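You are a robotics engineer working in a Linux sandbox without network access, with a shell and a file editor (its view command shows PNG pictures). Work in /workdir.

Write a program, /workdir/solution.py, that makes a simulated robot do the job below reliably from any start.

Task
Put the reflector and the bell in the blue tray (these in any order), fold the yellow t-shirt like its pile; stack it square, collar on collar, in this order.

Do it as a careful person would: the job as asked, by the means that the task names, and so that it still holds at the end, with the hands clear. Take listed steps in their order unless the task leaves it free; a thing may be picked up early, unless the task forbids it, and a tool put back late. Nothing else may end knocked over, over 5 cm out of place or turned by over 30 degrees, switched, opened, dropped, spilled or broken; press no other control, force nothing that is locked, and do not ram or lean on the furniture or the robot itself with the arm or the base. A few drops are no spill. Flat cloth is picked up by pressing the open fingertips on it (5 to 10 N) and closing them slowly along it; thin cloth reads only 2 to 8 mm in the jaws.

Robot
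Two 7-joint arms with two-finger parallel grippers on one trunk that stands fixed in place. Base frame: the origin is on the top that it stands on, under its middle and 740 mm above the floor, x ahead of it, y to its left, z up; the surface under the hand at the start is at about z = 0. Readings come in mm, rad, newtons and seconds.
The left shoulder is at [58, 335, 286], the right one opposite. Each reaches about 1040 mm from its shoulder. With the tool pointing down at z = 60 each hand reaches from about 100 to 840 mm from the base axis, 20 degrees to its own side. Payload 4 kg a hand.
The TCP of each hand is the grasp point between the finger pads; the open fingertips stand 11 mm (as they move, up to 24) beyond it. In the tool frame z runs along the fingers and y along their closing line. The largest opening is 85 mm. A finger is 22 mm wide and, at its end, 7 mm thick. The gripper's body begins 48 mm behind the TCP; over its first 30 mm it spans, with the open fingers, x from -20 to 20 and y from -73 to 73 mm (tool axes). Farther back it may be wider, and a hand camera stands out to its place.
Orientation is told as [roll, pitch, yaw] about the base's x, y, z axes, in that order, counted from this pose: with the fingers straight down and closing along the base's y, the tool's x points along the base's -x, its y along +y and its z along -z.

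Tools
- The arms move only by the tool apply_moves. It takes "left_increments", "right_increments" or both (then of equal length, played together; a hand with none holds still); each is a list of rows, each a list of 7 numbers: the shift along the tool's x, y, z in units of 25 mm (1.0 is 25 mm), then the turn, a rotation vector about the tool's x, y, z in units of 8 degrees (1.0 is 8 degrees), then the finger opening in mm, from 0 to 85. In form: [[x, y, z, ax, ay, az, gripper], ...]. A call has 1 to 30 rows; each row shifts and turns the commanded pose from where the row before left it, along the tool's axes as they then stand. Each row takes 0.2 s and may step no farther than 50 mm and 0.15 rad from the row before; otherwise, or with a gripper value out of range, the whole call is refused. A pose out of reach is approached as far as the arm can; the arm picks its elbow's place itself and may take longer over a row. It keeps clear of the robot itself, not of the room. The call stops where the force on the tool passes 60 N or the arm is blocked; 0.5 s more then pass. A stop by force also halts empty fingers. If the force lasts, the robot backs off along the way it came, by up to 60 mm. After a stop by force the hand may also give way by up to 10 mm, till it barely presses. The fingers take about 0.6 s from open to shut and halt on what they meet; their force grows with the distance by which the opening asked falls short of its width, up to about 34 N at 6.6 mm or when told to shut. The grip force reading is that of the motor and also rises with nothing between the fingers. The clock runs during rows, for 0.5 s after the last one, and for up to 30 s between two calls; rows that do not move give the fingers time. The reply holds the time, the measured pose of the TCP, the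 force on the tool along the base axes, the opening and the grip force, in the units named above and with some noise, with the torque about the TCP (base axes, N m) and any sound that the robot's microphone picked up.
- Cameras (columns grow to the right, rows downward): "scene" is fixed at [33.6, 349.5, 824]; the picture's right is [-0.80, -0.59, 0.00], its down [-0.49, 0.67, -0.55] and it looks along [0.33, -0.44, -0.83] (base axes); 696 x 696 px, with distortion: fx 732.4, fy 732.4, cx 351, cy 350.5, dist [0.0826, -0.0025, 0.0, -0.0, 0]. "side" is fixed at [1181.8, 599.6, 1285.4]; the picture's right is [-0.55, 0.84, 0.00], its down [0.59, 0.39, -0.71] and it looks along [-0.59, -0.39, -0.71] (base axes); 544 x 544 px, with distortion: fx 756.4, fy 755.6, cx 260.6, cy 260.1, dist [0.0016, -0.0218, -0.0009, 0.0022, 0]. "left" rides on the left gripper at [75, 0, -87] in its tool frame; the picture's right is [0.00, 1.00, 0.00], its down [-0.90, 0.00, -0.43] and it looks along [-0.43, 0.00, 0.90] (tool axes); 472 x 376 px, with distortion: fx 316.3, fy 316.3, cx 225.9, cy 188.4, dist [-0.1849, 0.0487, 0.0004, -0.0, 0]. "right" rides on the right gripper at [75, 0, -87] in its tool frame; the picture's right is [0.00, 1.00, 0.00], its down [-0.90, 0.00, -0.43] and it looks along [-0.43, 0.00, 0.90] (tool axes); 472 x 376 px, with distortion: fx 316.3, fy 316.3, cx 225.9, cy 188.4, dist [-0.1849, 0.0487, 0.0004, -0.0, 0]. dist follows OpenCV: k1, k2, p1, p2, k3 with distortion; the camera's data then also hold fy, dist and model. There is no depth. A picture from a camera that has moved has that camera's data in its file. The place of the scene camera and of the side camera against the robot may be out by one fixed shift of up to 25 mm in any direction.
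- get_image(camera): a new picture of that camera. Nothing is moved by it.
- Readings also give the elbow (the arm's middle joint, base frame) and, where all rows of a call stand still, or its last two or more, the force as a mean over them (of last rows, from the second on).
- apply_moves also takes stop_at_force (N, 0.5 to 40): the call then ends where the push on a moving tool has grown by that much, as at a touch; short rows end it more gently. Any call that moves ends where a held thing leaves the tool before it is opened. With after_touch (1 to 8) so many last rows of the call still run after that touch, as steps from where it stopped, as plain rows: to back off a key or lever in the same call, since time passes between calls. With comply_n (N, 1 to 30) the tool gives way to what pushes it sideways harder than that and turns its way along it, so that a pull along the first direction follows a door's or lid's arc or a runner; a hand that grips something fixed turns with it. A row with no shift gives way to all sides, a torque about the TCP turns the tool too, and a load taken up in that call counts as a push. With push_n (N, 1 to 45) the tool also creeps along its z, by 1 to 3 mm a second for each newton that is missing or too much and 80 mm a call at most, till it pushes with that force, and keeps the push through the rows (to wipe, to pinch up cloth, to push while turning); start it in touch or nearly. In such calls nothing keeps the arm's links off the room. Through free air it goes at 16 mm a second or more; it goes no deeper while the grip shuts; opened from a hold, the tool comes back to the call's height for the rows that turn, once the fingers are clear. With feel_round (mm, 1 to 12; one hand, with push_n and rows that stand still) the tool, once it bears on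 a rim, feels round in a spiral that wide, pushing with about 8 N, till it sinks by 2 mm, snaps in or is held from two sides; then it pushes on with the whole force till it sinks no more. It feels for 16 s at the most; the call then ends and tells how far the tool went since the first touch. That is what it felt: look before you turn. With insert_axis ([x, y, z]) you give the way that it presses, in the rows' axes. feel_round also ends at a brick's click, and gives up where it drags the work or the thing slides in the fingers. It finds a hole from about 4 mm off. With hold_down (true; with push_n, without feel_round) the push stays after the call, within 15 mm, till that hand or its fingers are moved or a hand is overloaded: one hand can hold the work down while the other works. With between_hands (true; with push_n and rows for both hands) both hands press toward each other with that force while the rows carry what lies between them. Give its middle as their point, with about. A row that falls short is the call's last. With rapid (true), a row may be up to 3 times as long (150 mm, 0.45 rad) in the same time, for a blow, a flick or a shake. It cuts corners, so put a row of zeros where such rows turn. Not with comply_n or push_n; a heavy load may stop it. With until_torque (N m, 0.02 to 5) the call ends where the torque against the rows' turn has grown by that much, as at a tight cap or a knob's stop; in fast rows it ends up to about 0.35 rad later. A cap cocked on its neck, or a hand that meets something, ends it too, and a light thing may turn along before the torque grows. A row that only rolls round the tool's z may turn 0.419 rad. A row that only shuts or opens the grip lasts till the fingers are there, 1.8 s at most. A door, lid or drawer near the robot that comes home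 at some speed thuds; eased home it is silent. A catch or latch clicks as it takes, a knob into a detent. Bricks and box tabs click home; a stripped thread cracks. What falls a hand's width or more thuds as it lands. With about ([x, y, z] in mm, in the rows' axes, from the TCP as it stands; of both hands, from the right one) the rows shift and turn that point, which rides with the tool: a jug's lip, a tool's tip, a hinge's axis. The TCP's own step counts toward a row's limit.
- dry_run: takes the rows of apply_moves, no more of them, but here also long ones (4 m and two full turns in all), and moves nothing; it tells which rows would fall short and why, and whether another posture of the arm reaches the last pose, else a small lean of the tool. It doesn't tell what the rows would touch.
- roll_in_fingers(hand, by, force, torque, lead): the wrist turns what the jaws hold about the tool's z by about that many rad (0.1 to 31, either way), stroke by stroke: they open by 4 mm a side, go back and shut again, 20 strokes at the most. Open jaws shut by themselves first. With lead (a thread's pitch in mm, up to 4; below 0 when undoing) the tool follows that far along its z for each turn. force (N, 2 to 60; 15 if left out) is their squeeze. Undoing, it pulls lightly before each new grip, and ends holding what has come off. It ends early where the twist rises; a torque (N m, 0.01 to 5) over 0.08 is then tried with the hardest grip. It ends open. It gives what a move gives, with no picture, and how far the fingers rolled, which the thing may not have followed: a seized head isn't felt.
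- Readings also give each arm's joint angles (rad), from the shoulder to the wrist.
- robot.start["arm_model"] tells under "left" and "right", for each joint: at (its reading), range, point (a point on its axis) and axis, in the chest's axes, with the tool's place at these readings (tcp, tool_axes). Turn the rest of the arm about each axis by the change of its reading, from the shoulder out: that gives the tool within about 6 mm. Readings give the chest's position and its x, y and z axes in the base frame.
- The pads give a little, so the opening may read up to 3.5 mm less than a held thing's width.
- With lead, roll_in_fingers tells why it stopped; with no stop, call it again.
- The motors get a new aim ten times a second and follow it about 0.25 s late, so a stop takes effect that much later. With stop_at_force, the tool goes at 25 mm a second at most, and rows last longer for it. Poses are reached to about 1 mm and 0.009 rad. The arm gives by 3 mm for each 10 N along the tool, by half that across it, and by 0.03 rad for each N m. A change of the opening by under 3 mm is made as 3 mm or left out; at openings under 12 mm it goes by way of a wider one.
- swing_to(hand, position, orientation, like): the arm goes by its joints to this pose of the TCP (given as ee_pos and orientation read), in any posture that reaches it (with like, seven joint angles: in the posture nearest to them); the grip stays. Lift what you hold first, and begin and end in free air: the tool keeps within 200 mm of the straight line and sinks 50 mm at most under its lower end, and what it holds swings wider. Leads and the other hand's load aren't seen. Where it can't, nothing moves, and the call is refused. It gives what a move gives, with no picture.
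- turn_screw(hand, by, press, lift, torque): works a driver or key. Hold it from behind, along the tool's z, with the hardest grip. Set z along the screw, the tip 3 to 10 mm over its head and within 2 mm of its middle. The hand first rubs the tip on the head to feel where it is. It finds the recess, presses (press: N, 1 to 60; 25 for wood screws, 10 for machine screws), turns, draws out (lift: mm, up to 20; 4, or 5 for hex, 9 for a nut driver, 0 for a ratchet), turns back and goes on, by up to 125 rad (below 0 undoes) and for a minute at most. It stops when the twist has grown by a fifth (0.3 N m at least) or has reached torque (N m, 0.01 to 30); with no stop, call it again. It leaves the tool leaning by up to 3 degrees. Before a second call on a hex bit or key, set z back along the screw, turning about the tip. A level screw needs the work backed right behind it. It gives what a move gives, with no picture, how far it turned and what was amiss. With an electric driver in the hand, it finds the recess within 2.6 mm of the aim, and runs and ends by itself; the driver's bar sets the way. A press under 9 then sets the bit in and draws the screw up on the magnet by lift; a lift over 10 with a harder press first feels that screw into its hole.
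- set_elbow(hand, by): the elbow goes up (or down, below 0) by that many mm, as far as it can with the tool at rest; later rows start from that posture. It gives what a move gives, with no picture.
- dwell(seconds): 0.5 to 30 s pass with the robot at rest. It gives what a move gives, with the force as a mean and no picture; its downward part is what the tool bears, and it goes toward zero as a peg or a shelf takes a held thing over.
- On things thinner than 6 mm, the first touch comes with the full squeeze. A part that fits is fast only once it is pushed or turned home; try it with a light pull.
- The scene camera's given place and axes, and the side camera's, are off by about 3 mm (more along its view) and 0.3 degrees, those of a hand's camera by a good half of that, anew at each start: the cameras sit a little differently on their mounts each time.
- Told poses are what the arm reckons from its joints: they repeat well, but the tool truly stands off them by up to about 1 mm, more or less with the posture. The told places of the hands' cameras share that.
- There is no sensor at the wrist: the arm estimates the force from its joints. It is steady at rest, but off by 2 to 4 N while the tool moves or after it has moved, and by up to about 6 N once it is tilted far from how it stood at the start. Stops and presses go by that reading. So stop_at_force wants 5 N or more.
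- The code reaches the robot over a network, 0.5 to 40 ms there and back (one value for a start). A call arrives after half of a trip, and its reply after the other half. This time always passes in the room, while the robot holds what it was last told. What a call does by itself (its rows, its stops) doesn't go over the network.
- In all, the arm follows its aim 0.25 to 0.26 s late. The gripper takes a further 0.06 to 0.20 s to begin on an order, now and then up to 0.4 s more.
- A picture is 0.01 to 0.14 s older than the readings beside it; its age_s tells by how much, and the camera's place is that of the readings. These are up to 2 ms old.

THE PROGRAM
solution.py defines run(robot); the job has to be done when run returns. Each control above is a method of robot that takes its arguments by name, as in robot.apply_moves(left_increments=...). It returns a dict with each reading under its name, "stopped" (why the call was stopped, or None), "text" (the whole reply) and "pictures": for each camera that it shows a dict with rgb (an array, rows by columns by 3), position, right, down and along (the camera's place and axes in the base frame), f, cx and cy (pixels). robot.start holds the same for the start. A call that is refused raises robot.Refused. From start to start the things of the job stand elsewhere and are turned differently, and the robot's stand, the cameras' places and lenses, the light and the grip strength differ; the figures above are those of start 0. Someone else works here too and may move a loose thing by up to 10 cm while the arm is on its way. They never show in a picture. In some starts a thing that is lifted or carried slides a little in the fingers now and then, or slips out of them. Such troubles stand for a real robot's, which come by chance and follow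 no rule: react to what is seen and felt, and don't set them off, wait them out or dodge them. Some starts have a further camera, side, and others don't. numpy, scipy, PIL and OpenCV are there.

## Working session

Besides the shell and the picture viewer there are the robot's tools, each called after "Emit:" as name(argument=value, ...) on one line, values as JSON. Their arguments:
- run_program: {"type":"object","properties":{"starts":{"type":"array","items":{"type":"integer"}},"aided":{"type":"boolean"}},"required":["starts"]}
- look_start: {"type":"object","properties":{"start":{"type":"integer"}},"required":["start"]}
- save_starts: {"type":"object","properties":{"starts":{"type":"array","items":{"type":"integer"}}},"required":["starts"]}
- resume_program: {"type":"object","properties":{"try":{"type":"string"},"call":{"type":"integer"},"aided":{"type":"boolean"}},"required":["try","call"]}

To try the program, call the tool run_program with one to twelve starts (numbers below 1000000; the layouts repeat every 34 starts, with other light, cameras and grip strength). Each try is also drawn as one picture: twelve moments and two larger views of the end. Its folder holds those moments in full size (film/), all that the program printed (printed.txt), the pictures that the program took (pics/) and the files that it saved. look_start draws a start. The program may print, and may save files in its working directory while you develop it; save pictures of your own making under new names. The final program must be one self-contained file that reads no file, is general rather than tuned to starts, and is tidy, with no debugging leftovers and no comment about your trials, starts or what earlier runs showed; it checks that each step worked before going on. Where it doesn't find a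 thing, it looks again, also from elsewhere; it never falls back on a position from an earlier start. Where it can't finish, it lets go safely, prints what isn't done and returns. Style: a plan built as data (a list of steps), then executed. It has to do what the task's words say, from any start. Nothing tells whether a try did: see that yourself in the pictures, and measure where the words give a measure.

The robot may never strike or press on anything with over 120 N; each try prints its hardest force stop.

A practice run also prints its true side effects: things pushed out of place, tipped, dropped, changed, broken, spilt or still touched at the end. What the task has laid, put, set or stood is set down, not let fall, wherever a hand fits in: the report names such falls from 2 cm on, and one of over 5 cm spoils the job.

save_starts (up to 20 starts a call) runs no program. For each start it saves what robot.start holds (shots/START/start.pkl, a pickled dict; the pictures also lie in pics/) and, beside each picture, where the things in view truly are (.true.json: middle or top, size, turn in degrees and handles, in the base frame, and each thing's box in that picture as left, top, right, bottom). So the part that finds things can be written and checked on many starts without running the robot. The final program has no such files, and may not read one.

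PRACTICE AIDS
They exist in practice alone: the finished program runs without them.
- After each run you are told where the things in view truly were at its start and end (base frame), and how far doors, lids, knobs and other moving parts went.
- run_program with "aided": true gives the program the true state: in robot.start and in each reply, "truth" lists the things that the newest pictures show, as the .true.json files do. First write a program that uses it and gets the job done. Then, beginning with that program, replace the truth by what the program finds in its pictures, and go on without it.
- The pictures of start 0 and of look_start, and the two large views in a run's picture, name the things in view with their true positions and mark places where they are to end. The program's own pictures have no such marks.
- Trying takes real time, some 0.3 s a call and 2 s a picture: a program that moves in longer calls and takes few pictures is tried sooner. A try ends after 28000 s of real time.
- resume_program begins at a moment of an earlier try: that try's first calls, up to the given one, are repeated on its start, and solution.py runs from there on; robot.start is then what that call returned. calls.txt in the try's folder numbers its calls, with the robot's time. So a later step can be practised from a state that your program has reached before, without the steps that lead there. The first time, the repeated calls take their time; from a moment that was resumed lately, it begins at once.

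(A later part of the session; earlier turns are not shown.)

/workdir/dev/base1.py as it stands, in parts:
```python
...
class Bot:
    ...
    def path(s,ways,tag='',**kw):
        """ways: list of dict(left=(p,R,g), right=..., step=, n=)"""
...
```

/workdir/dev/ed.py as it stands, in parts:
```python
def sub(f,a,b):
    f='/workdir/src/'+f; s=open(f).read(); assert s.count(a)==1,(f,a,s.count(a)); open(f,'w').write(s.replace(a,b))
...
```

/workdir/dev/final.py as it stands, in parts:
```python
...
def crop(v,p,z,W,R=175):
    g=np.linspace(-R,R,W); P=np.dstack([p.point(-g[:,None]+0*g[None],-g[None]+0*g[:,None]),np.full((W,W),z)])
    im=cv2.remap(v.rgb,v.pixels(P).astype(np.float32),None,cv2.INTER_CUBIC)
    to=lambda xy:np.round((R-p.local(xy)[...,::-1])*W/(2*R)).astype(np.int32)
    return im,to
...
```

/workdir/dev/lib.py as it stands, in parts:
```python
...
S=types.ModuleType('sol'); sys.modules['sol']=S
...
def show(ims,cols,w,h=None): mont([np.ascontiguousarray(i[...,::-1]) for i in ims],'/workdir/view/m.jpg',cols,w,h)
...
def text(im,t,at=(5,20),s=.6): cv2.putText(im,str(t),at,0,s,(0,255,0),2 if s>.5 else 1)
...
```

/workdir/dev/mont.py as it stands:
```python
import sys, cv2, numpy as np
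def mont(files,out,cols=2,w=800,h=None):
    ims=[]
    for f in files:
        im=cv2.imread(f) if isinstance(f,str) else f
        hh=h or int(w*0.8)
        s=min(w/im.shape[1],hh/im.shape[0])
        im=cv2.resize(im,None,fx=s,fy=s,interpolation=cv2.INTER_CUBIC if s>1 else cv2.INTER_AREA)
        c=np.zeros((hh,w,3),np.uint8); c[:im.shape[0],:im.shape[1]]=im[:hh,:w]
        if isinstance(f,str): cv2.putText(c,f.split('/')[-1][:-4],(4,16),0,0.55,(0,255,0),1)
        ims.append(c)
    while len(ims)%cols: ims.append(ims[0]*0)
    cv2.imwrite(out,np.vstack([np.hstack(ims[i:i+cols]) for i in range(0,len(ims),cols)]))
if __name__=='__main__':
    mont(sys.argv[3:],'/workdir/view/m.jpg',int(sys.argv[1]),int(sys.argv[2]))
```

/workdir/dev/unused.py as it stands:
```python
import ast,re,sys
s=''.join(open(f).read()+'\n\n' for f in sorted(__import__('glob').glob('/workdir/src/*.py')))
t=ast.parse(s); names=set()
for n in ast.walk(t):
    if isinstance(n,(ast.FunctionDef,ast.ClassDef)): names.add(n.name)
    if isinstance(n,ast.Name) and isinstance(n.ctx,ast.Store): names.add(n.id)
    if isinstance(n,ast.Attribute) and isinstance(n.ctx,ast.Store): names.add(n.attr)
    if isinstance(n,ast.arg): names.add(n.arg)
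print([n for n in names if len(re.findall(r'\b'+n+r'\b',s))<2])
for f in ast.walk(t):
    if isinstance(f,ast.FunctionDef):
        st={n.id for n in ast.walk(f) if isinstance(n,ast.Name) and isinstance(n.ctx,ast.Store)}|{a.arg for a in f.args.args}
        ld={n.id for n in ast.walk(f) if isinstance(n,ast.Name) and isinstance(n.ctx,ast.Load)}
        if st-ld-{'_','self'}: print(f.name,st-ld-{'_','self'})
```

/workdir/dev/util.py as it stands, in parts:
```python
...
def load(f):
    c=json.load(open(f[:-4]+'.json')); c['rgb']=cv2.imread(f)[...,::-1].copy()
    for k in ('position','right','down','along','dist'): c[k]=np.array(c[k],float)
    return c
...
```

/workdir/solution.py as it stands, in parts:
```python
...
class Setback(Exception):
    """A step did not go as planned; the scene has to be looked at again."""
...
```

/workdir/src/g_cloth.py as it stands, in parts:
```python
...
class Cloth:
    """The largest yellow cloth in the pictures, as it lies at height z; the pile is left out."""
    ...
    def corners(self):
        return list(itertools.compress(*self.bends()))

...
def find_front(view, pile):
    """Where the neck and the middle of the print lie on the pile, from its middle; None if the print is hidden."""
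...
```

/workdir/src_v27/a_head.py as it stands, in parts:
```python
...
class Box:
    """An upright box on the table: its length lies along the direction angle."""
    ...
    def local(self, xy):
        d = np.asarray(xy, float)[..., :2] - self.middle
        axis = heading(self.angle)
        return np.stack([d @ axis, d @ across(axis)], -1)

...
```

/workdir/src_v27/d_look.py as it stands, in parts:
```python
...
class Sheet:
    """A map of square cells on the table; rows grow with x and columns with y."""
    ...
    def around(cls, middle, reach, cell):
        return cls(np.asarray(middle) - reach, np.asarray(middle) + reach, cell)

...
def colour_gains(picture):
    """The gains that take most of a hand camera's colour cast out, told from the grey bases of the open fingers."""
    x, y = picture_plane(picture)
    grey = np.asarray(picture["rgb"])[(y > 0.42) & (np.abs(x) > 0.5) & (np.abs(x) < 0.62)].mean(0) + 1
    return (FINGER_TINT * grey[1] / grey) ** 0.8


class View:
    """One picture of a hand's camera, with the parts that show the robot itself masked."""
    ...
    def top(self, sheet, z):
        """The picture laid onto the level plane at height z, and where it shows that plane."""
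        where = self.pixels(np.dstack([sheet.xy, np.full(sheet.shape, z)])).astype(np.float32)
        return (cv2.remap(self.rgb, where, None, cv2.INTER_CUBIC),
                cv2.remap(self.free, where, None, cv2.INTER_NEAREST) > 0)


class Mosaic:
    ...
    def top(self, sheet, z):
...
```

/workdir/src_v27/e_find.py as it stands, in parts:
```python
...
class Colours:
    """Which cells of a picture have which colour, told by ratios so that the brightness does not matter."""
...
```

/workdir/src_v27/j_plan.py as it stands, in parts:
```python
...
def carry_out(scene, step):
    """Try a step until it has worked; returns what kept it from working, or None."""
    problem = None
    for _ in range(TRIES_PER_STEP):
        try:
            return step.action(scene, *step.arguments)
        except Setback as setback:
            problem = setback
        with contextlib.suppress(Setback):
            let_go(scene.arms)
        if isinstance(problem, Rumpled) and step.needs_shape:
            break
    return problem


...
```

```bash
cd /workdir/dev; cat > t_sw3.py <<'E'
import pickle,numpy as np,itertools
R=pickle.load(open('sw.pkl','rb'))
for r in R:
    a,b=r['a'],r['b']; ax=np.array([np.cos(r['pang']),np.sin(r['pang'])])
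    r['l0']=(a[4:6]@ax-b[4:6]@ax); r['lean_a']=(a[4:6]@ax+b[4:6]@ax)/2
    sx=np.array([-ax[1],ax[0]]); r['lean_s']=(a[4:6]@sx+b[4:6]@sx)/2
    w=lambda d:(d+90)%180-90
    r['yawl']=w(a[3]+90-np.degrees(r['pang'])); r['yawr']=w(b[3]+90-np.degrees(r['pang'])); r['yaws']=r['yawl']+r['yawr']; r['yawd']=abs(r['yawl'])-abs(r['yawr'])
    r['comp']=r['lat']+0  # hands' end offset
    r['new']=float(r['run']>='025')
keys='skew sho mid off wsh wlo swing lat ang length far over dturn dy dx cost l0 lean_a lean_s yawl yawr yaws yawd'.split()
def fit(RR,y,maxk=3):
    out=[]
    for k in range(0,maxk+1):
        best=[]
        for ks in itertools.combinations(keys,k):
            X=np.column_stack([np.ones(len(RR))]+[[r[q] for r in RR] for q in ks])
            H=X@np.linalg.pinv(X); c=np.linalg.pinv(X)@y; e=(y-X@c)/(1-np.diag(H)); best.append((e.std().round(1),ks,c.round(2)))
        best.sort(key=lambda t:t[0])
        for b in best[:3]: print('   ',b)
for name,RR in (('all',R),('new',[r for r in R if r['new']])):
    Y=np.array([r['res'] for r in RR])
    for n,y in (('neck lat',Y[:,1]),('neck along',Y[:,0])):
        print(name,len(RR),n); fit(RR,y)
E
python3 t_sw3.py
```

```text
all 74 neck lat
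    (np.float64(21.0), (), array([7.19]))
    (np.float64(19.8), ('sho',), array([ 0.67, -1.23]))
    (np.float64(20.0), ('mid',), array([ 2.63, -1.79]))
    (np.float64(20.1), ('off',), array([3.35, 1.43]))
    (np.float64(19.0), ('swing', 'ang'), array([ 3.57, -1.28,  3.59]))
    (np.float64(19.3), ('sho', 'yaws'), array([ 0.04, -1.45,  0.28]))
    (np.float64(19.3), ('sho', 'yawd'), array([-0.11, -1.42, -0.32]))
    (np.float64(18.6), ('swing', 'ang', 'yaws'), array([ 4.64, -1.36,  4.2 ,  0.26]))
    (np.float64(18.7), ('off', 'swing', 'ang'), array([ 0.68,  1.06, -1.17,  3.1 ]))
    (np.float64(18.7), ('swing', 'ang', 'yawr'), array([-1.46, -1.36,  4.19,  0.41]))
all 74 neck along
    (np.float64(13.3), (), array([0.82]))
    (np.float64(12.8), ('wlo',), array([100.03,  -0.56]))
    (np.float64(12.9), ('length',), array([-106.67,    0.48]))
    (np.float64(13.1), ('far',), array([3.76, 0.25]))
    (np.float64(12.5), ('length', 'far'), array([-116.31,    0.53,    0.28]))
    (np.float64(12.5), ('length', 'cost'), array([-148.85,    0.69,   -0.5 ]))
    (np.float64(12.7), ('wsh', 'length'), array([-57.3 ,  -0.34,   0.52]))
    (np.float64(12.3), ('wsh', 'length', 'cost'), array([-103.61,   -0.28,    0.71,   -0.45]))
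    (np.float64(12.3), ('wlo', 'length', 'cost'), array([-43.04,  -0.39,   0.53,  -0.48]))
    (np.float64(12.4), ('lat', 'length', 'cost'), array([-149.92,    1.58,    0.7 ,   -0.49]))
new 52 neck lat
    (np.float64(20.3), (), array([3.33]))
    (np.float64(19.1), ('off',), array([0.05, 1.5 ]))
    (np.float64(19.6), ('mid',), array([-0.02, -1.52]))
    (np.float64(19.8), ('dturn',), array([1.62, 0.29]))
    (np.float64(18.5), ('off', 'wsh'), array([108.67,   1.66,  -0.64]))
    (np.float64(18.5), ('off', 'length'), array([153.5 ,   1.83,  -0.69]))
    (np.float64(18.5), ('off', 'dturn'), array([-1.64,  1.49,  0.28]))
    (np.float64(17.4), ('off', 'dturn', 'yawd'), array([-3.15,  1.81,  0.33, -0.46]))
    (np.float64(17.8), ('off', 'dturn', 'yaws'), array([-2.58,  1.75,  0.31,  0.38]))
    (np.float64(17.9), ('off', 'dturn', 'yawr'), array([-9.42,  1.54,  0.3 ,  0.51]))
new 52 neck along
    (np.float64(12.7), (), array([2.77]))
    (np.float64(12.6), ('ang',), array([8.14, 1.84]))
    (np.float64(12.7), ('wlo',), array([52.38, -0.28]))
    (np.float64(12.8), ('wsh',), array([33.26, -0.18]))
    (np.float64(11.9), ('swing', 'ang'), array([ 5.9 , -1.97,  6.85]))
    (np.float64(12.6), ('wsh', 'ang'), array([55.58, -0.27,  2.11]))
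    (np.float64(12.6), ('ang', 'far'), array([12.21,  2.31,  0.25]))
    (np.float64(11.9), ('wsh', 'swing', 'ang'), array([54.95, -0.28, -1.99,  7.17]))
    (np.float64(11.9), ('swing', 'ang', 'far'), array([ 9.98, -1.98,  7.33,  0.25]))
    (np.float64(11.9), ('swing', 'ang', 'cost'), array([ 9.52, -2.2 ,  7.57, -0.28]))
```

```bash
cd /workdir/dev; cat > e_tmp.py <<'E'
from ed import *
sub('j_plan.py','''            problem = setback
''','''            problem = setback
        except (ValueError, IndexError, cv2.error) as error:
            problem, scene.cloth = Setback(f"a picture could not be measured ({error})"), None
''')
E
python3 e_tmp.py; cd ..; dev/build.sh dev/hooks.py dev/x9.py; cd dev; OMP_NUM_THREADS=1 REC=1 timeout 300 python3 replay.py 022 480 2>&1 | tail -4; cd ..; dev/build.sh; python3 dev/unused.py; awk 'length>120' solution.py | wc -l; python3 -m pyflakes solution.py 2>&1 | head; grep -n "open(\|pickle\|print(" solution.py; cp solution.py dev/clean_029.py
```

```text
2014 lines
[3.0, 3.0] 
see 146740.0 42
[3.0, 3.0] 
see 146740.0 43
1933 lines
['run']
0
python3.13: No module named pyflakes
1188:    def lies_open(self, frame, table):
1194:    def shows_print(self, frame):
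1618:    return [(left, right), (right, left)][::-1 if keeps_face == scene.cloth.shows_print(body) else 1]
1739:        if frame and cloth.shows_print(frame):
1741:        elif frame and (cloth.lies_open(frame, scene.table) or not second_go):
1929:            print(f"Stopped, as {problem}. Not done:", "; ".join(step.aim for step in PLAN[index:-1]))
1933:    print("The job is done.")
```

Emit:
run_program(starts=[748,749,750,751,752,753,754,755,756,757,758,774])

```text
start 748: the program ran to its end; ended at 873 s after 327 calls; force stops 0; side effects: none; picture: runs/029_start748/film.png
truly, at the start (base frame, mm): reflector middle [486.0, -156.0, 12.0], turned 15.0 degrees; club tray top [343.0, -188.0, 4.0], turned -16.0 degrees; bell middle [414.0, -30.0, 18.0], turned 163.0 degrees; yellow t-shirt middle [275.0, 180.0, 32.0], its own corners (two of the hem, then the upper outer ends) [[363.0, 180.0, 2.0], [289.0, 175.0, 2.0], [238.0, 282.0, 1.0], [326.0, 99.0, 1.0]], the middle of its top edge [190.0, 211.0, 2.0], 21% lying open; blue tray middle [343.0, -188.0, 18.0], turned -16.0 degrees; folded yellow t-shirt middle [262.0, 476.0, 31.0], turned 63.0 degrees; folded yellow t-shirt middle [269.0, 478.0, 10.0], turned 60.0 degrees
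truly, at the end (base frame, mm): reflector middle [352.0, -151.0, 16.0], turned 75.0 degrees; club tray top [343.0, -188.0, 4.0], turned -16.0 degrees; bell middle [336.0, -216.0, 22.0], turned 77.0 degrees; yellow t-shirt middle [273.0, 467.0, 54.0], its own corners (two of the hem, then the upper outer ends) [[179.0, 432.0, 45.0], [228.0, 545.0, 52.0], [249.0, 515.0, 57.0], [226.0, 496.0, 55.0]], the middle of its top edge [167.0, 541.0, 44.0], 31% lying open; blue tray middle [343.0, -188.0, 18.0], turned -16.0 degrees; folded yellow t-shirt middle [262.0, 476.0, 31.0], turned 63.0 degrees; folded yellow t-shirt middle [269.0, 478.0, 10.0], turned 60.0 degrees
The job is done.

start 749: the program ran to its end; ended at 301 s after 122 calls; force stops 0; side effects: none; picture: runs/029_start749/film.png
truly, at the start (base frame, mm): reflector middle [384.0, -503.0, 12.0], turned 122.0 degrees; club tray top [444.0, -281.0, 4.0], turned 0.0 degrees; bell middle [561.0, -193.0, 18.0], turned 129.0 degrees; yellow t-shirt middle [393.0, -18.0, 32.0], its own corners (two of the hem, then the upper outer ends) [[470.0, 25.0, 2.0], [408.0, -15.0, 2.0], [312.0, 54.0, 1.0], [477.0, -64.0, 1.0]], the middle of its top edge [304.0, -31.0, 2.0], 21% lying open; blue tray middle [444.0, -281.0, 18.0], turned 0.0 degrees
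truly, at the end (base frame, mm): reflector middle [444.0, -243.0, 16.0], turned 90.0 degrees; club tray top [444.0, -281.0, 4.0], turned 0.0 degrees; bell middle [444.0, -312.0, 22.0], turned 89.0 degrees; yellow t-shirt middle [352.0, 357.0, 56.0], its own corners (two of the hem, then the upper outer ends) [[261.0, 329.0, 47.0], [275.0, 373.0, 53.0], [331.0, 392.0, 61.0], [343.0, 405.0, 55.0]], the middle of its top edge [240.0, 355.0, 43.0], 24% lying open; folded yellow t-shirt middle [345.0, 354.0, 31.0], turned 87.0 degrees; blue tray middle [444.0, -281.0, 18.0], turned 0.0 degrees; folded yellow t-shirt middle [347.0, 365.0, 10.0], turned 85.0 degrees
The job is done.

start 750: the program ran to its end; ended at 349 s after 145 calls; force stops 0; side effects: none; picture: runs/029_start750/film.png
truly, at the start (base frame, mm): reflector middle [368.0, -67.0, 12.0], turned 177.0 degrees; club tray top [165.0, -185.0, 4.0], turned 90.0 degrees; bell middle [204.0, -316.0, 18.0], turned -159.0 degrees; yellow t-shirt middle [258.0, 105.0, 32.0], its own corners (two of the hem, then the upper outer ends) [[346.0, 108.0, 2.0], [272.0, 100.0, 2.0], [218.0, 206.0, 1.0], [312.0, 26.0, 1.0]], the middle of its top edge [172.0, 133.0, 2.0], 21% lying open; blue tray middle [165.0, -185.0, 18.0], turned 90.0 degrees
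truly, at the end (base frame, mm): reflector middle [128.0, -184.0, 16.0], turned -91.0 degrees; club tray top [165.0, -185.0, 4.0], turned 90.0 degrees; bell middle [197.0, -186.0, 22.0], turned -174.0 degrees; yellow t-shirt middle [213.0, 544.0, 55.0], its own corners (two of the hem, then the upper outer ends) [[166.0, 504.0, 47.0], [139.0, 621.0, 44.0], [142.0, 557.0, 51.0], [181.0, 571.0, 54.0]], the middle of its top edge [83.0, 548.0, 43.0], 30% lying open
The job is done.

start 751: the program ran to its end; ended at 340 s after 145 calls; force stops 0; side effects: none; picture: runs/029_start751/film.png
truly, at the start (base frame, mm): reflector middle [436.0, -385.0, 12.0], turned 92.0 degrees; club tray top [215.0, -585.0, 4.0], turned 90.0 degrees; bell middle [392.0, -583.0, 18.0], turned -4.0 degrees; yellow t-shirt middle [265.0, -232.0, 32.0], its own corners (two of the hem, then the upper outer ends) [[351.0, -254.0, 2.0], [278.0, -241.0, 2.0], [256.0, -124.0, 1.0], [295.0, -323.0, 1.0]], the middle of its top edge [191.0, -181.0, 2.0], 21% lying open; blue tray middle [215.0, -585.0, 18.0], turned 90.0 degrees; folded yellow t-shirt middle [221.0, 84.0, 31.0], turned 84.0 degrees; folded yellow t-shirt middle [224.0, 98.0, 10.0], turned 81.0 degrees
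truly, at the end (base frame, mm): reflector middle [180.0, -583.0, 16.0], turned -180.0 degrees; club tray top [215.0, -585.0, 4.0], turned 90.0 degrees; bell middle [258.0, -585.0, 22.0], turned -7.0 degrees; yellow t-shirt middle [236.0, 76.0, 54.0], its own corners (two of the hem, then the upper outer ends) [[140.0, 50.0, 48.0], [161.0, 132.0, 43.0], [188.0, 114.0, 63.0], [201.0, 113.0, 49.0]], the middle of its top edge [125.0, 84.0, 43.0], 29% lying open
The job is done.

start 752: the program ran to its end; ended at 329 s after 125 calls; force stops 0; side effects: none; picture: runs/029_start752/film.png
truly, at the start (base frame, mm): reflector middle [348.0, -14.0, 12.0], turned -123.0 degrees; club tray top [215.0, -185.0, 4.0], turned 90.0 degrees; bell middle [376.0, -150.0, 18.0], turned 2.0 degrees; yellow t-shirt middle [354.0, 156.0, 32.0], its own corners (two of the hem, then the upper outer ends) [[437.0, 185.0, 2.0], [369.0, 156.0, 2.0], [285.0, 240.0, 1.0], [429.0, 96.0, 1.0]], the middle of its top edge [263.0, 157.0, 2.0], 21% lying open; blue tray middle [215.0, -185.0, 18.0], turned 90.0 degrees
truly, at the end (base frame, mm): reflector middle [178.0, -185.0, 16.0], turned -180.0 degrees; club tray top [215.0, -185.0, 4.0], turned 90.0 degrees; bell middle [258.0, -185.0, 22.0], turned -6.0 degrees; yellow t-shirt middle [234.0, 516.0, 55.0], its own corners (two of the hem, then the upper outer ends) [[156.0, 494.0, 53.0], [151.0, 593.0, 46.0], [194.0, 498.0, 64.0], [197.0, 536.0, 48.0]], the middle of its top edge [117.0, 510.0, 43.0], 29% lying open; folded yellow t-shirt middle [220.0, 515.0, 31.0], turned 95.0 degrees; blue tray middle [215.0, -185.0, 18.0], turned 90.0 degrees
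The job is done.

start 753: the program ran to its end; ended at 308 s after 126 calls; force stops 0; side effects: none; picture: runs/029_start753/film.png
truly, at the start (base frame, mm): reflector middle [477.0, -72.0, 12.0], turned 125.0 degrees; club tray top [265.0, -185.0, 4.0], turned 90.0 degrees; bell middle [476.0, -249.0, 18.0], turned 114.0 degrees; yellow t-shirt middle [346.0, 207.0, 32.0], its own corners (two of the hem, then the upper outer ends) [[434.0, 210.0, 2.0], [360.0, 202.0, 2.0], [306.0, 308.0, 1.0], [400.0, 128.0, 1.0]], the middle of its top edge [260.0, 235.0, 2.0], 21% lying open; blue tray middle [265.0, -185.0, 18.0], turned 90.0 degrees
truly, at the end (base frame, mm): reflector middle [226.0, -188.0, 16.0], turned 180.0 degrees; club tray top [265.0, -185.0, 4.0], turned 90.0 degrees; bell middle [300.0, -185.0, 22.0], turned 175.0 degrees; yellow t-shirt middle [371.0, 498.0, 56.0], its own corners (two of the hem, then the upper outer ends) [[319.0, 428.0, 44.0], [306.0, 496.0, 43.0], [326.0, 477.0, 68.0], [322.0, 526.0, 61.0]], the middle of its top edge [259.0, 454.0, 43.0], 28% lying open; folded yellow t-shirt middle [351.0, 493.0, 31.0], turned 110.0 degrees; folded yellow t-shirt middle [349.0, 499.0, 10.0], turned 108.0 degrees; blue tray middle [265.0, -185.0, 18.0], turned 90.0 degrees
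The job is done.

start 754: the program ran to its end; ended at 293 s after 122 calls; force stops 0; side effects: none; picture: runs/029_start754/film.png
truly, at the start (base frame, mm): reflector middle [232.0, -556.0, 12.0], turned -167.0 degrees; club tray top [215.0, -685.0, 4.0], turned 90.0 degrees; bell middle [370.0, -765.0, 18.0], turned 150.0 degrees; yellow t-shirt middle [295.0, -372.0, 32.0], its own corners (two of the hem, then the upper outer ends) [[380.0, -348.0, 2.0], [310.0, -373.0, 2.0], [233.0, -282.0, 1.0], [366.0, -436.0, 1.0]], the middle of its top edge [205.0, -364.0, 2.0], 21% lying open; blue tray middle [215.0, -685.0, 18.0], turned 90.0 degrees; folded yellow t-shirt middle [275.0, 44.0, 31.0], turned 110.0 degrees; folded yellow t-shirt middle [273.0, 50.0, 10.0], turned 107.0 degrees
truly, at the end (base frame, mm): reflector middle [181.0, -681.0, 16.0], turned -90.0 degrees; club tray top [215.0, -685.0, 4.0], turned 90.0 degrees; bell middle [248.0, -682.0, 22.0], turned -176.0 degrees; yellow t-shirt middle [286.0, 49.0, 56.0], its own corners (two of the hem, then the upper outer ends) [[212.0, -7.0, 47.0], [192.0, 48.0, 51.0], [254.0, 4.0, 57.0], [248.0, 65.0, 57.0]], the middle of its top edge [175.0, 21.0, 43.0], 28% lying open
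The job is done.

start 755: the program ran to its end; ended at 285 s after 120 calls; force stops 0; side effects: none; picture: runs/029_start755/film.png
truly, at the start (base frame, mm): reflector middle [412.0, -313.0, 12.0], turned -20.0 degrees; club tray top [435.0, -78.0, 4.0], turned 170.0 degrees; bell middle [457.0, -230.0, 18.0], turned -41.0 degrees; yellow t-shirt middle [387.0, 198.0, 32.0], its own corners (two of the hem, then the upper outer ends) [[474.0, 215.0, 2.0], [402.0, 196.0, 2.0], [332.0, 292.0, 1.0], [453.0, 129.0, 1.0]], the middle of its top edge [298.0, 212.0, 2.0], 21% lying open; blue tray middle [435.0, -78.0, 18.0], turned 170.0 degrees; folded yellow t-shirt middle [340.0, 499.0, 31.0], turned 65.0 degrees; folded yellow t-shirt middle [347.0, 501.0, 10.0], turned 63.0 degrees
truly, at the end (base frame, mm): reflector middle [444.0, -42.0, 16.0], turned -104.0 degrees; club tray top [435.0, -78.0, 4.0], turned 170.0 degrees; bell middle [427.0, -122.0, 22.0], turned -100.0 degrees; yellow t-shirt middle [354.0, 501.0, 56.0], its own corners (two of the hem, then the upper outer ends) [[255.0, 515.0, 47.0], [359.0, 580.0, 51.0], [335.0, 506.0, 63.0], [335.0, 546.0, 50.0]], the middle of its top edge [244.0, 553.0, 43.0], 28% lying open; folded yellow t-shirt middle [340.0, 499.0, 31.0], turned 65.0 degrees; folded yellow t-shirt middle [347.0, 501.0, 10.0], turned 63.0 degrees; blue tray middle [435.0, -78.0, 18.0], turned 170.0 degrees
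The job is done.

start 756: the program ran to its end; ended at 343 s after 139 calls; force stops 0; side effects: none; picture: runs/029_start756/film.png
truly, at the start (base frame, mm): reflector middle [236.0, -61.0, 12.0], turned 111.0 degrees; club tray top [341.0, -317.0, 4.0], turned -93.0 degrees; bell middle [432.0, -192.0, 18.0], turned -145.0 degrees; yellow t-shirt middle [395.0, 74.0, 32.0], its own corners (two of the hem, then the upper outer ends) [[480.0, 99.0, 2.0], [410.0, 74.0, 2.0], [331.0, 163.0, 1.0], [467.0, 11.0, 1.0]], the middle of its top edge [305.0, 81.0, 2.0], 21% lying open; blue tray middle [341.0, -317.0, 18.0], turned -93.0 degrees
truly, at the end (base frame, mm): reflector middle [303.0, -314.0, 16.0], turned 177.0 degrees; club tray top [341.0, -317.0, 4.0], turned -93.0 degrees; bell middle [374.0, -318.0, 22.0], turned 176.0 degrees; yellow t-shirt middle [278.0, 408.0, 53.0], its own corners (two of the hem, then the upper outer ends) [[213.0, 418.0, 47.0], [245.0, 488.0, 45.0], [209.0, 425.0, 55.0], [247.0, 457.0, 44.0]], the middle of its top edge [168.0, 481.0, 40.0], 32% lying open; blue tray middle [341.0, -317.0, 18.0], turned -93.0 degrees; folded yellow t-shirt middle [267.0, 410.0, 31.0], turned 62.0 degrees; folded yellow t-shirt middle [274.0, 412.0, 10.0], turned 60.0 degrees
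The job is done.

start 757: the program ran to its end; ended at 326 s after 126 calls; force stops 0; side effects: none; picture: runs/029_start757/film.png
truly, at the start (base frame, mm): reflector middle [422.0, -267.0, 12.0], turned 2.0 degrees; club tray top [265.0, -235.0, 4.0], turned 90.0 degrees; bell middle [326.0, -420.0, 18.0], turned 28.0 degrees; yellow t-shirt middle [294.0, 82.0, 32.0], its own corners (two of the hem, then the upper outer ends) [[382.0, 88.0, 2.0], [309.0, 78.0, 2.0], [251.0, 182.0, 1.0], [351.0, 5.0, 1.0]], the middle of its top edge [207.0, 107.0, 2.0], 22% lying open; blue tray middle [265.0, -235.0, 18.0], turned 90.0 degrees
truly, at the end (base frame, mm): reflector middle [306.0, -235.0, 16.0], turned 0.0 degrees; club tray top [265.0, -235.0, 4.0], turned 90.0 degrees; bell middle [232.0, -235.0, 22.0], turned 3.0 degrees; yellow t-shirt middle [281.0, 436.0, 55.0], its own corners (two of the hem, then the upper outer ends) [[205.0, 384.0, 57.0], [202.0, 447.0, 45.0], [253.0, 386.0, 62.0], [233.0, 457.0, 62.0]], the middle of its top edge [172.0, 397.0, 43.0], 28% lying open; folded yellow t-shirt middle [266.0, 430.0, 31.0], turned 107.0 degrees; blue tray middle [265.0, -235.0, 18.0], turned 90.0 degrees; folded yellow t-shirt middle [264.0, 433.0, 10.0], turned 104.0 degrees
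The job is done.

start 758: the program ran to its end; ended at 290 s after 122 calls; force stops 0; side effects: none; picture: runs/029_start758/film.png
truly, at the start (base frame, mm): reflector middle [482.0, -165.0, 12.0], turned 126.0 degrees; club tray top [315.0, -185.0, 4.0], turned 90.0 degrees; bell middle [427.0, -360.0, 18.0], turned 93.0 degrees; yellow t-shirt middle [396.0, 88.0, 32.0], its own corners (two of the hem, then the upper outer ends) [[473.0, 131.0, 2.0], [411.0, 91.0, 2.0], [314.0, 160.0, 1.0], [480.0, 43.0, 1.0]], the middle of its top edge [307.0, 74.0, 2.0], 21% lying open; blue tray middle [315.0, -185.0, 18.0], turned 90.0 degrees
truly, at the end (base frame, mm): reflector middle [353.0, -186.0, 16.0], turned 180.0 degrees; club tray top [315.0, -185.0, 4.0], turned 90.0 degrees; bell middle [271.0, -186.0, 22.0], turned -178.0 degrees; yellow t-shirt middle [406.0, 545.0, 55.0], its own corners (two of the hem, then the upper outer ends) [[320.0, 564.0, 48.0], [365.0, 616.0, 54.0], [329.0, 558.0, 62.0], [377.0, 596.0, 56.0]], the middle of its top edge [307.0, 602.0, 43.0], 28% lying open; folded yellow t-shirt middle [389.0, 555.0, 31.0], turned 63.0 degrees; blue tray middle [315.0, -185.0, 18.0], turned 90.0 degrees; folded yellow t-shirt middle [396.0, 557.0, 10.0], turned 60.0 degrees
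The job is done.

start 774: the program ran to its end; ended at 957 s after 357 calls; force stops 0; side effects: none; picture: runs/029_start774/film.png
truly, at the start (base frame, mm): reflector middle [325.0, -129.0, 12.0], turned 116.0 degrees; club tray top [165.0, -135.0, 4.0], turned 90.0 degrees; bell middle [259.0, -271.0, 18.0], turned 70.0 degrees; yellow t-shirt middle [279.0, 207.0, 32.0], its own corners (two of the hem, then the upper outer ends) [[361.0, 238.0, 2.0], [294.0, 207.0, 2.0], [208.0, 290.0, 1.0], [356.0, 150.0, 1.0]], the middle of its top edge [188.0, 206.0, 2.0], 21% lying open; blue tray middle [165.0, -135.0, 18.0], turned 90.0 degrees
truly, at the end (base frame, mm): reflector middle [129.0, -134.0, 16.0], turned 180.0 degrees; club tray top [165.0, -137.0, 4.0], turned 91.0 degrees; bell middle [210.0, -136.0, 22.0], turned 1.0 degrees; yellow t-shirt middle [140.0, 556.0, 55.0], its own corners (two of the hem, then the upper outer ends) [[96.0, 451.0, 44.0], [58.0, 598.0, 48.0], [91.0, 528.0, 44.0], [114.0, 553.0, 51.0]], the middle of its top edge [32.0, 518.0, 43.0], 30% lying open
The job is done.
```

```bash
cd /workdir; ls runs/029_start749 runs/029_start749/film; ls runs/029_start749/pics | tail -16; f=$(ls runs/029_start749/pics/*.json | tail -1); cat $f; cat dev/final.py; tail -22 runs/029_start749/calls.txt | cut -c1-160
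```

```text
runs/029_start749:
calls.txt
film
film.png
pics
printed.txt
solution.py

runs/029_start749/film:
00_0s.png
01_22s.png
02_39s.png
03_62s.png
04_80s.png
05_107s.png
06_129s.png
07_150s.png
08_179s.png
09_222s.png
10_256s.png
11_301s.png
113_left.json
113_left.png
115_right.json
115_right.png
136_right.json
136_right.png
138_left.json
138_left.png
141_right.json
141_right.png
143_right.json
143_right.png
145_right.json
145_right.png
147_right.json
147_right.png
{"position": [450.3, -325.1, 273.0], "right": [0.9934, -0.1147, -0.0027], "down": [-0.111, -0.9671, 0.2287], "along": [-0.0288, -0.227, -0.9735], "f": 316.3, "cx": 225.9, "cy": 188.4, "fy": 316.3, "dist": [-0.1849, 0.0487, 0.0004, -0.0, 0], "model": "radial", "age_s": 0.035}# final.py TRY[:k]... : last top view, in the true pile's frame
from lib import *
import os
def pile_truth(V,s):
    T=([pickle.load(open('/workdir/dev/piles.pkl','rb')).get(int(s)%34)]+[v.truth['folded yellow t-shirt'] for v in V if 'folded yellow t-shirt' in v.truth])[-1]
    return S.Box(np.array(T['centre'][:2]),np.radians(T['yaw']+90),229.,189.,42.)
def crop(v,p,z,W,R=175):
    g=np.linspace(-R,R,W); P=np.dstack([p.point(-g[:,None]+0*g[None],-g[None]+0*g[:,None]),np.full((W,W),z)])
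    im=cv2.remap(v.rgb,v.pixels(P).astype(np.float32),None,cv2.INTER_CUBIC)
    to=lambda xy:np.round((R-p.local(xy)[...,::-1])*W/(2*R)).astype(np.int32)
    return im,to
if __name__=='__main__':
    ims=[]; W=int(os.environ.get('W',380))
    for a in sys.argv[1:]:
        a,_,k=a.partition(':'); run,s=a.split('_start'); V=views(run,s); p=pile_truth(V,s)
        top=[i for i,v in enumerate(V) if -S.unit(np.r_[p.middle,50]-v.position)[2]>.8]; k=int(k) if k else top[-1]; v=V[k]; T=v.truth['yellow t-shirt']
        im,to=crop(v,p,58.,W); cv2.polylines(im,[to(p.corners())],True,(0,255,0),1)
        for c in T['corners']: cv2.circle(im,tuple(map(int,to(np.array(c)))),3,(255,0,0),-1)
        text(im,f"{run}_{s} top {T['top_z']:.0f} z {T['centre'][2]:.0f}",s=.5); ims.append(im)
        print(a,'centre',p.local(T['centre']).round(),'neck',p.local(T['neck']).round(),'corners',p.local(np.array(T['corners'])).round().astype(int).tolist(),'top',T['top_z'],T['lies_open'])
    show(ims,int(os.environ.get('C',4)),W,W)
101 266.6 s apply_moves
102 268.1 s apply_moves
103 269.7 s apply_moves
104 270.4 s apply_moves
105 272.6 s apply_moves
106 274.3 s apply_moves
107 275.8 s apply_moves
108 279.3 s apply_moves
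109 279.3 s get_image
110 282.9 s apply_moves
111 282.9 s get_image
112 287.0 s apply_moves
113 287.0 s get_image
114 288.5 s apply_moves
115 288.5 s get_image
116 289.9 s apply_moves
117 289.9 s get_image
118 291.4 s apply_moves
119 291.4 s get_image
120 292.1 s apply_moves
121 295.1 s swing_to
122 300.8 s swing_to
```

```bash
cd /workdir/dev; cat > cl.py <<'E'
# cl.py RUN starts: last inspection views of clean runs, in the true pile's frame, with measures
from lib import *
import os,json
from PIL import Image
from final import crop
PT=pickle.load(open('/workdir/dev/piles.pkl','rb'))
def cviews(run,s):
    out=[];G={}
    fs=sorted(glob.glob(f'/workdir/runs/{run}_start{s}/pics/*.json'),key=lambda f:int(os.path.basename(f).split('_')[0]))
    for f in fs:
        h=f.split('_')[-1][:-5]
        if h not in S.HANDS: continue
        p=json.load(open(f)); p['rgb']=np.array(Image.open(f[:-4]+'png').convert('RGB'))
        if int(os.path.basename(f).split('_')[0])==0: continue
        g=G.setdefault(h,S.colour_gains(p)); v=S.View(h,p,g,np.zeros((0,4))); v.name=os.path.basename(f)[:-5]; out.append(v)
    return out
def hit(v,z=50.):
    d=v.axes[:,2]; return (v.position-d*(v.position[2]-z)/d[2])[:2]
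if __name__=='__main__':
    run=sys.argv[1]; W=int(os.environ.get('W',300)); ims=[]
    for s in sys.argv[2:]:
        V=cviews(run,s); T=PT[int(s)%34]; p=S.Box(np.array(T['centre'][:2]),np.radians(T['yaw']+90),229.,189.,42.)
        vs=[v for v in V if np.linalg.norm(hit(v)-p.middle)<170][-2:]
        half=np.array([114.5,94.5]); fr=[f for f in (S.find_front(v,p) for v in vs) if f]
        o=[p.local(S.Cloth([v],p.middle,42.).edge) for v in vs]; j=[]
        for ax in (0,1):
            for sg in (1,-1):
                n=np.argmin([abs(sg*p.local(v.position)[ax]-half[ax]) for v in vs]); j.append((sg*o[n][:,ax]).max()-half[ax])
        print(s,[v.name for v in vs],'neck',(np.mean(fr,0)[0]-[104,0]).round(),'juts',np.round(j))
        for v in vs:
            im,to=crop(v,p,55.,W,165); cv2.polylines(im,[to(p.corners())],True,(0,255,0),1); text(im,f"{s} {v.name}",s=.5); ims.append(im)
    show(ims,int(os.environ.get('C',6)),W,W)
E
OMP_NUM_THREADS=1 python3 cl.py 029 748 749 750 751 752 753 754 755 756 757 758 774
```

```text
748 ['362_right', '364_left'] neck [ 4. -6.] juts [10.  5. 22. 14.]
749 ['136_right', '138_left'] neck [6. 6.] juts [ 4.  6. -2. 15.]
750 ['162_right', '165_left'] neck [13. -6.] juts [10. 12.  4. 14.]
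751 ['161_right', '164_left'] neck [ 0. 11.] juts [ 2. 12. 14.  9.]
752 ['139_right', '141_left'] neck [ 12. -10.] juts [ 6.  6.  3. 17.]
753 ['143_right', '145_left'] neck [ 5. 10.] juts [ 3. 13.  9. 10.]
754 ['137_left', '140_right'] neck [ 1. -9.] juts [ 1.  3. -1.  8.]
755 ['136_left', '139_left'] neck [ 6. -4.] juts [ 6.  9. -2. 15.]
756 ['155_right', '157_right'] neck [ 17. -10.] juts [20.  2.  6. 17.]
757 ['142_right', '144_left'] neck [ 1. 11.] juts [ 1. 11.  8.  7.]
758 ['135_left', '137_left'] neck [-5.  0.] juts [-6. 16.  7. 13.]
774 ['395_right', '397_left'] neck [ -7. -13.] juts [ 6.  9. 11. 23.]
```

View /workdir/view/m.jpg

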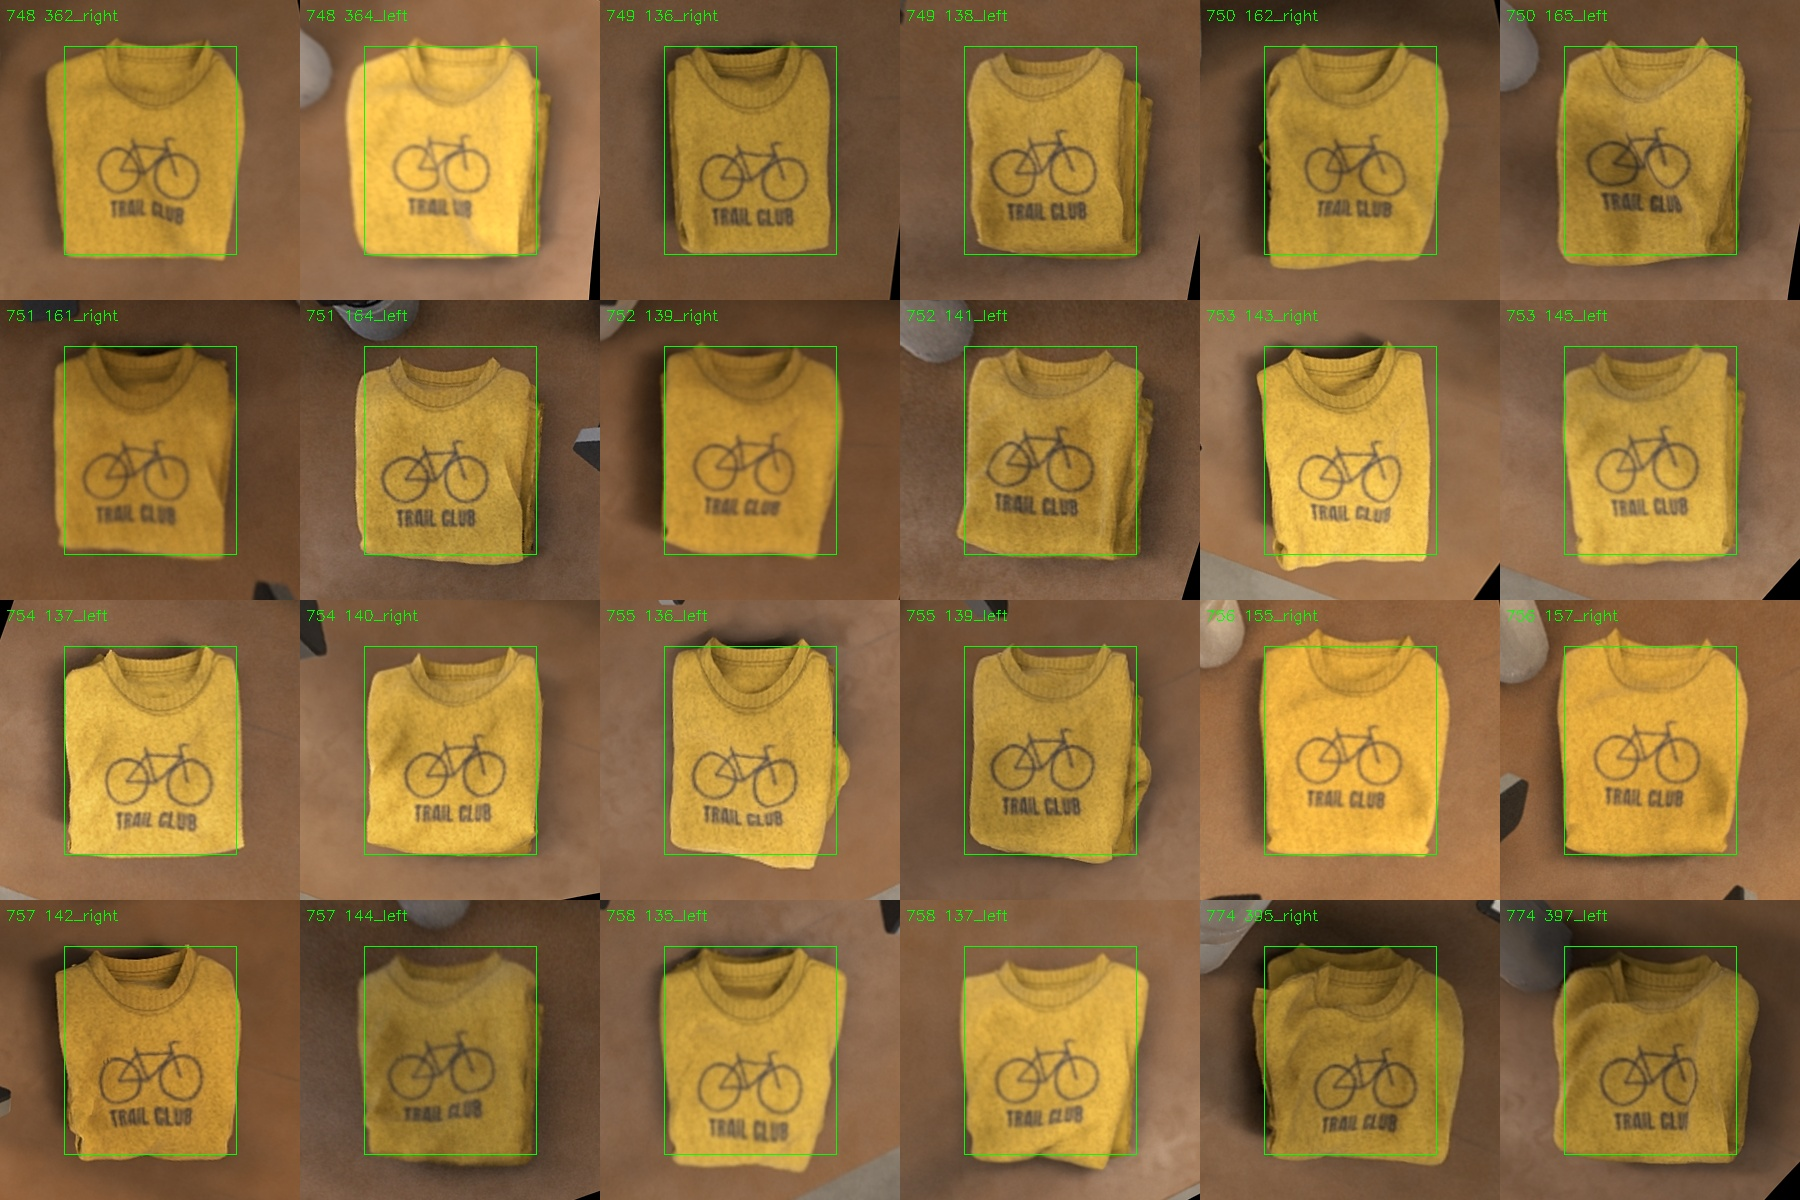

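View /workdir/runs/029_start774/film.png

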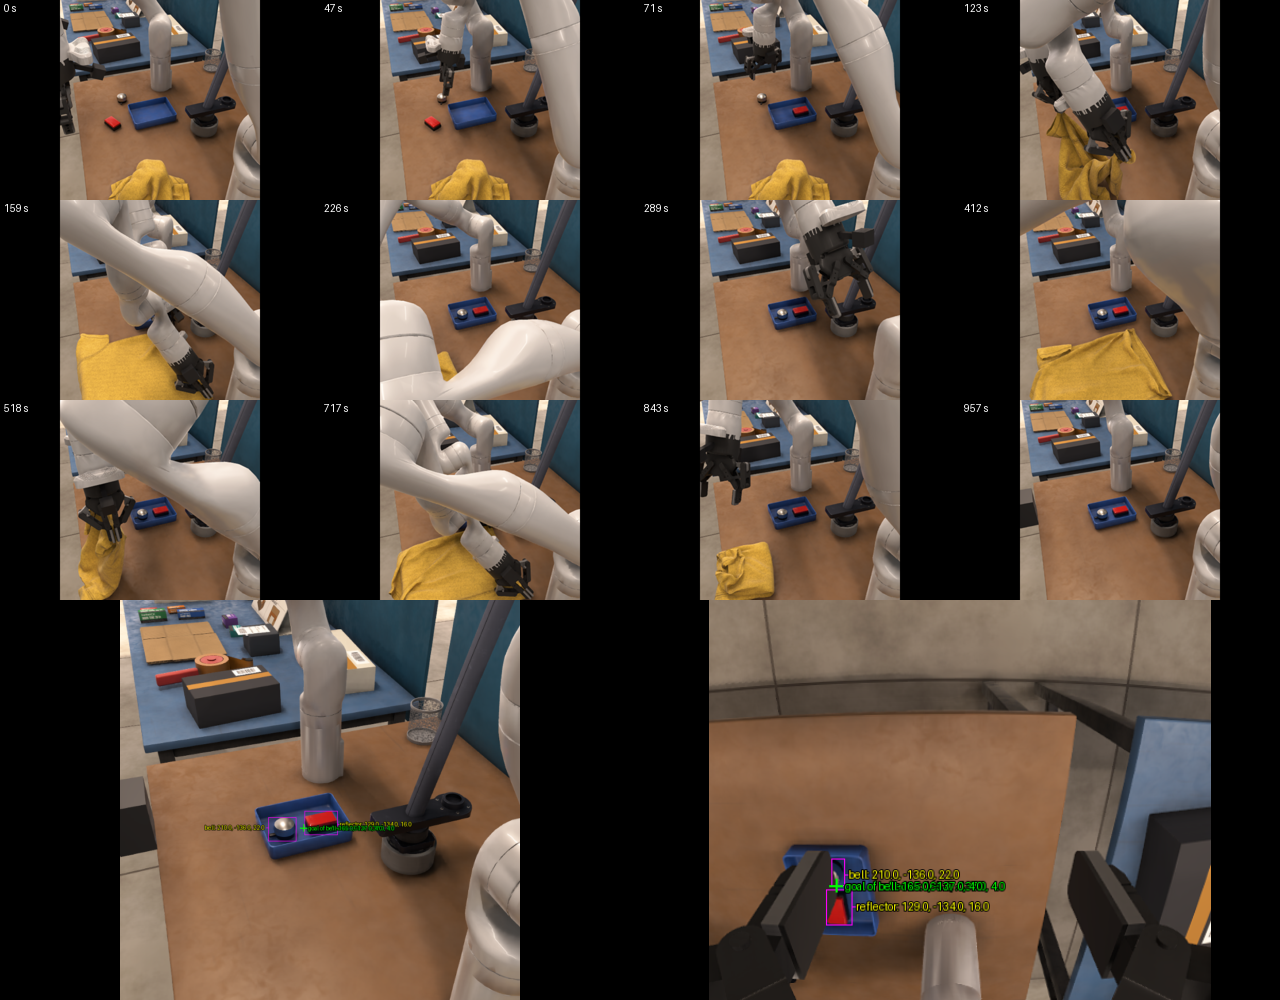

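```bash
cd /workdir/dev; cat > cl2.py <<'E'
# cl2.py RUN starts: all downward views after the first N, raw
from cl import *
run=sys.argv[1]; W=int(os.environ.get('W',225)); ims=[]
for s in sys.argv[2:]:
    V=cviews(run,s)
    for v in V:
        h=hit(v,8.); sh=S.Sheet.around(h,270,540/W); im=np.ascontiguousarray(v.top(sh,8.)[0])
        c=S.Colours(im,np.ones(sh.shape,bool))
        if c.yellow[W//3:2*W//3,W//3:2*W//3].mean()>.25: text(im,f"{s} {v.name}",s=.45,at=(3,12)); ims.append(im)
show(ims,int(os.environ.get('C',8)),W,W)
E
OMP_NUM_THREADS=1 W=200 C=10 python3 cl2.py 029 748 774
```

```text
(no output)
```

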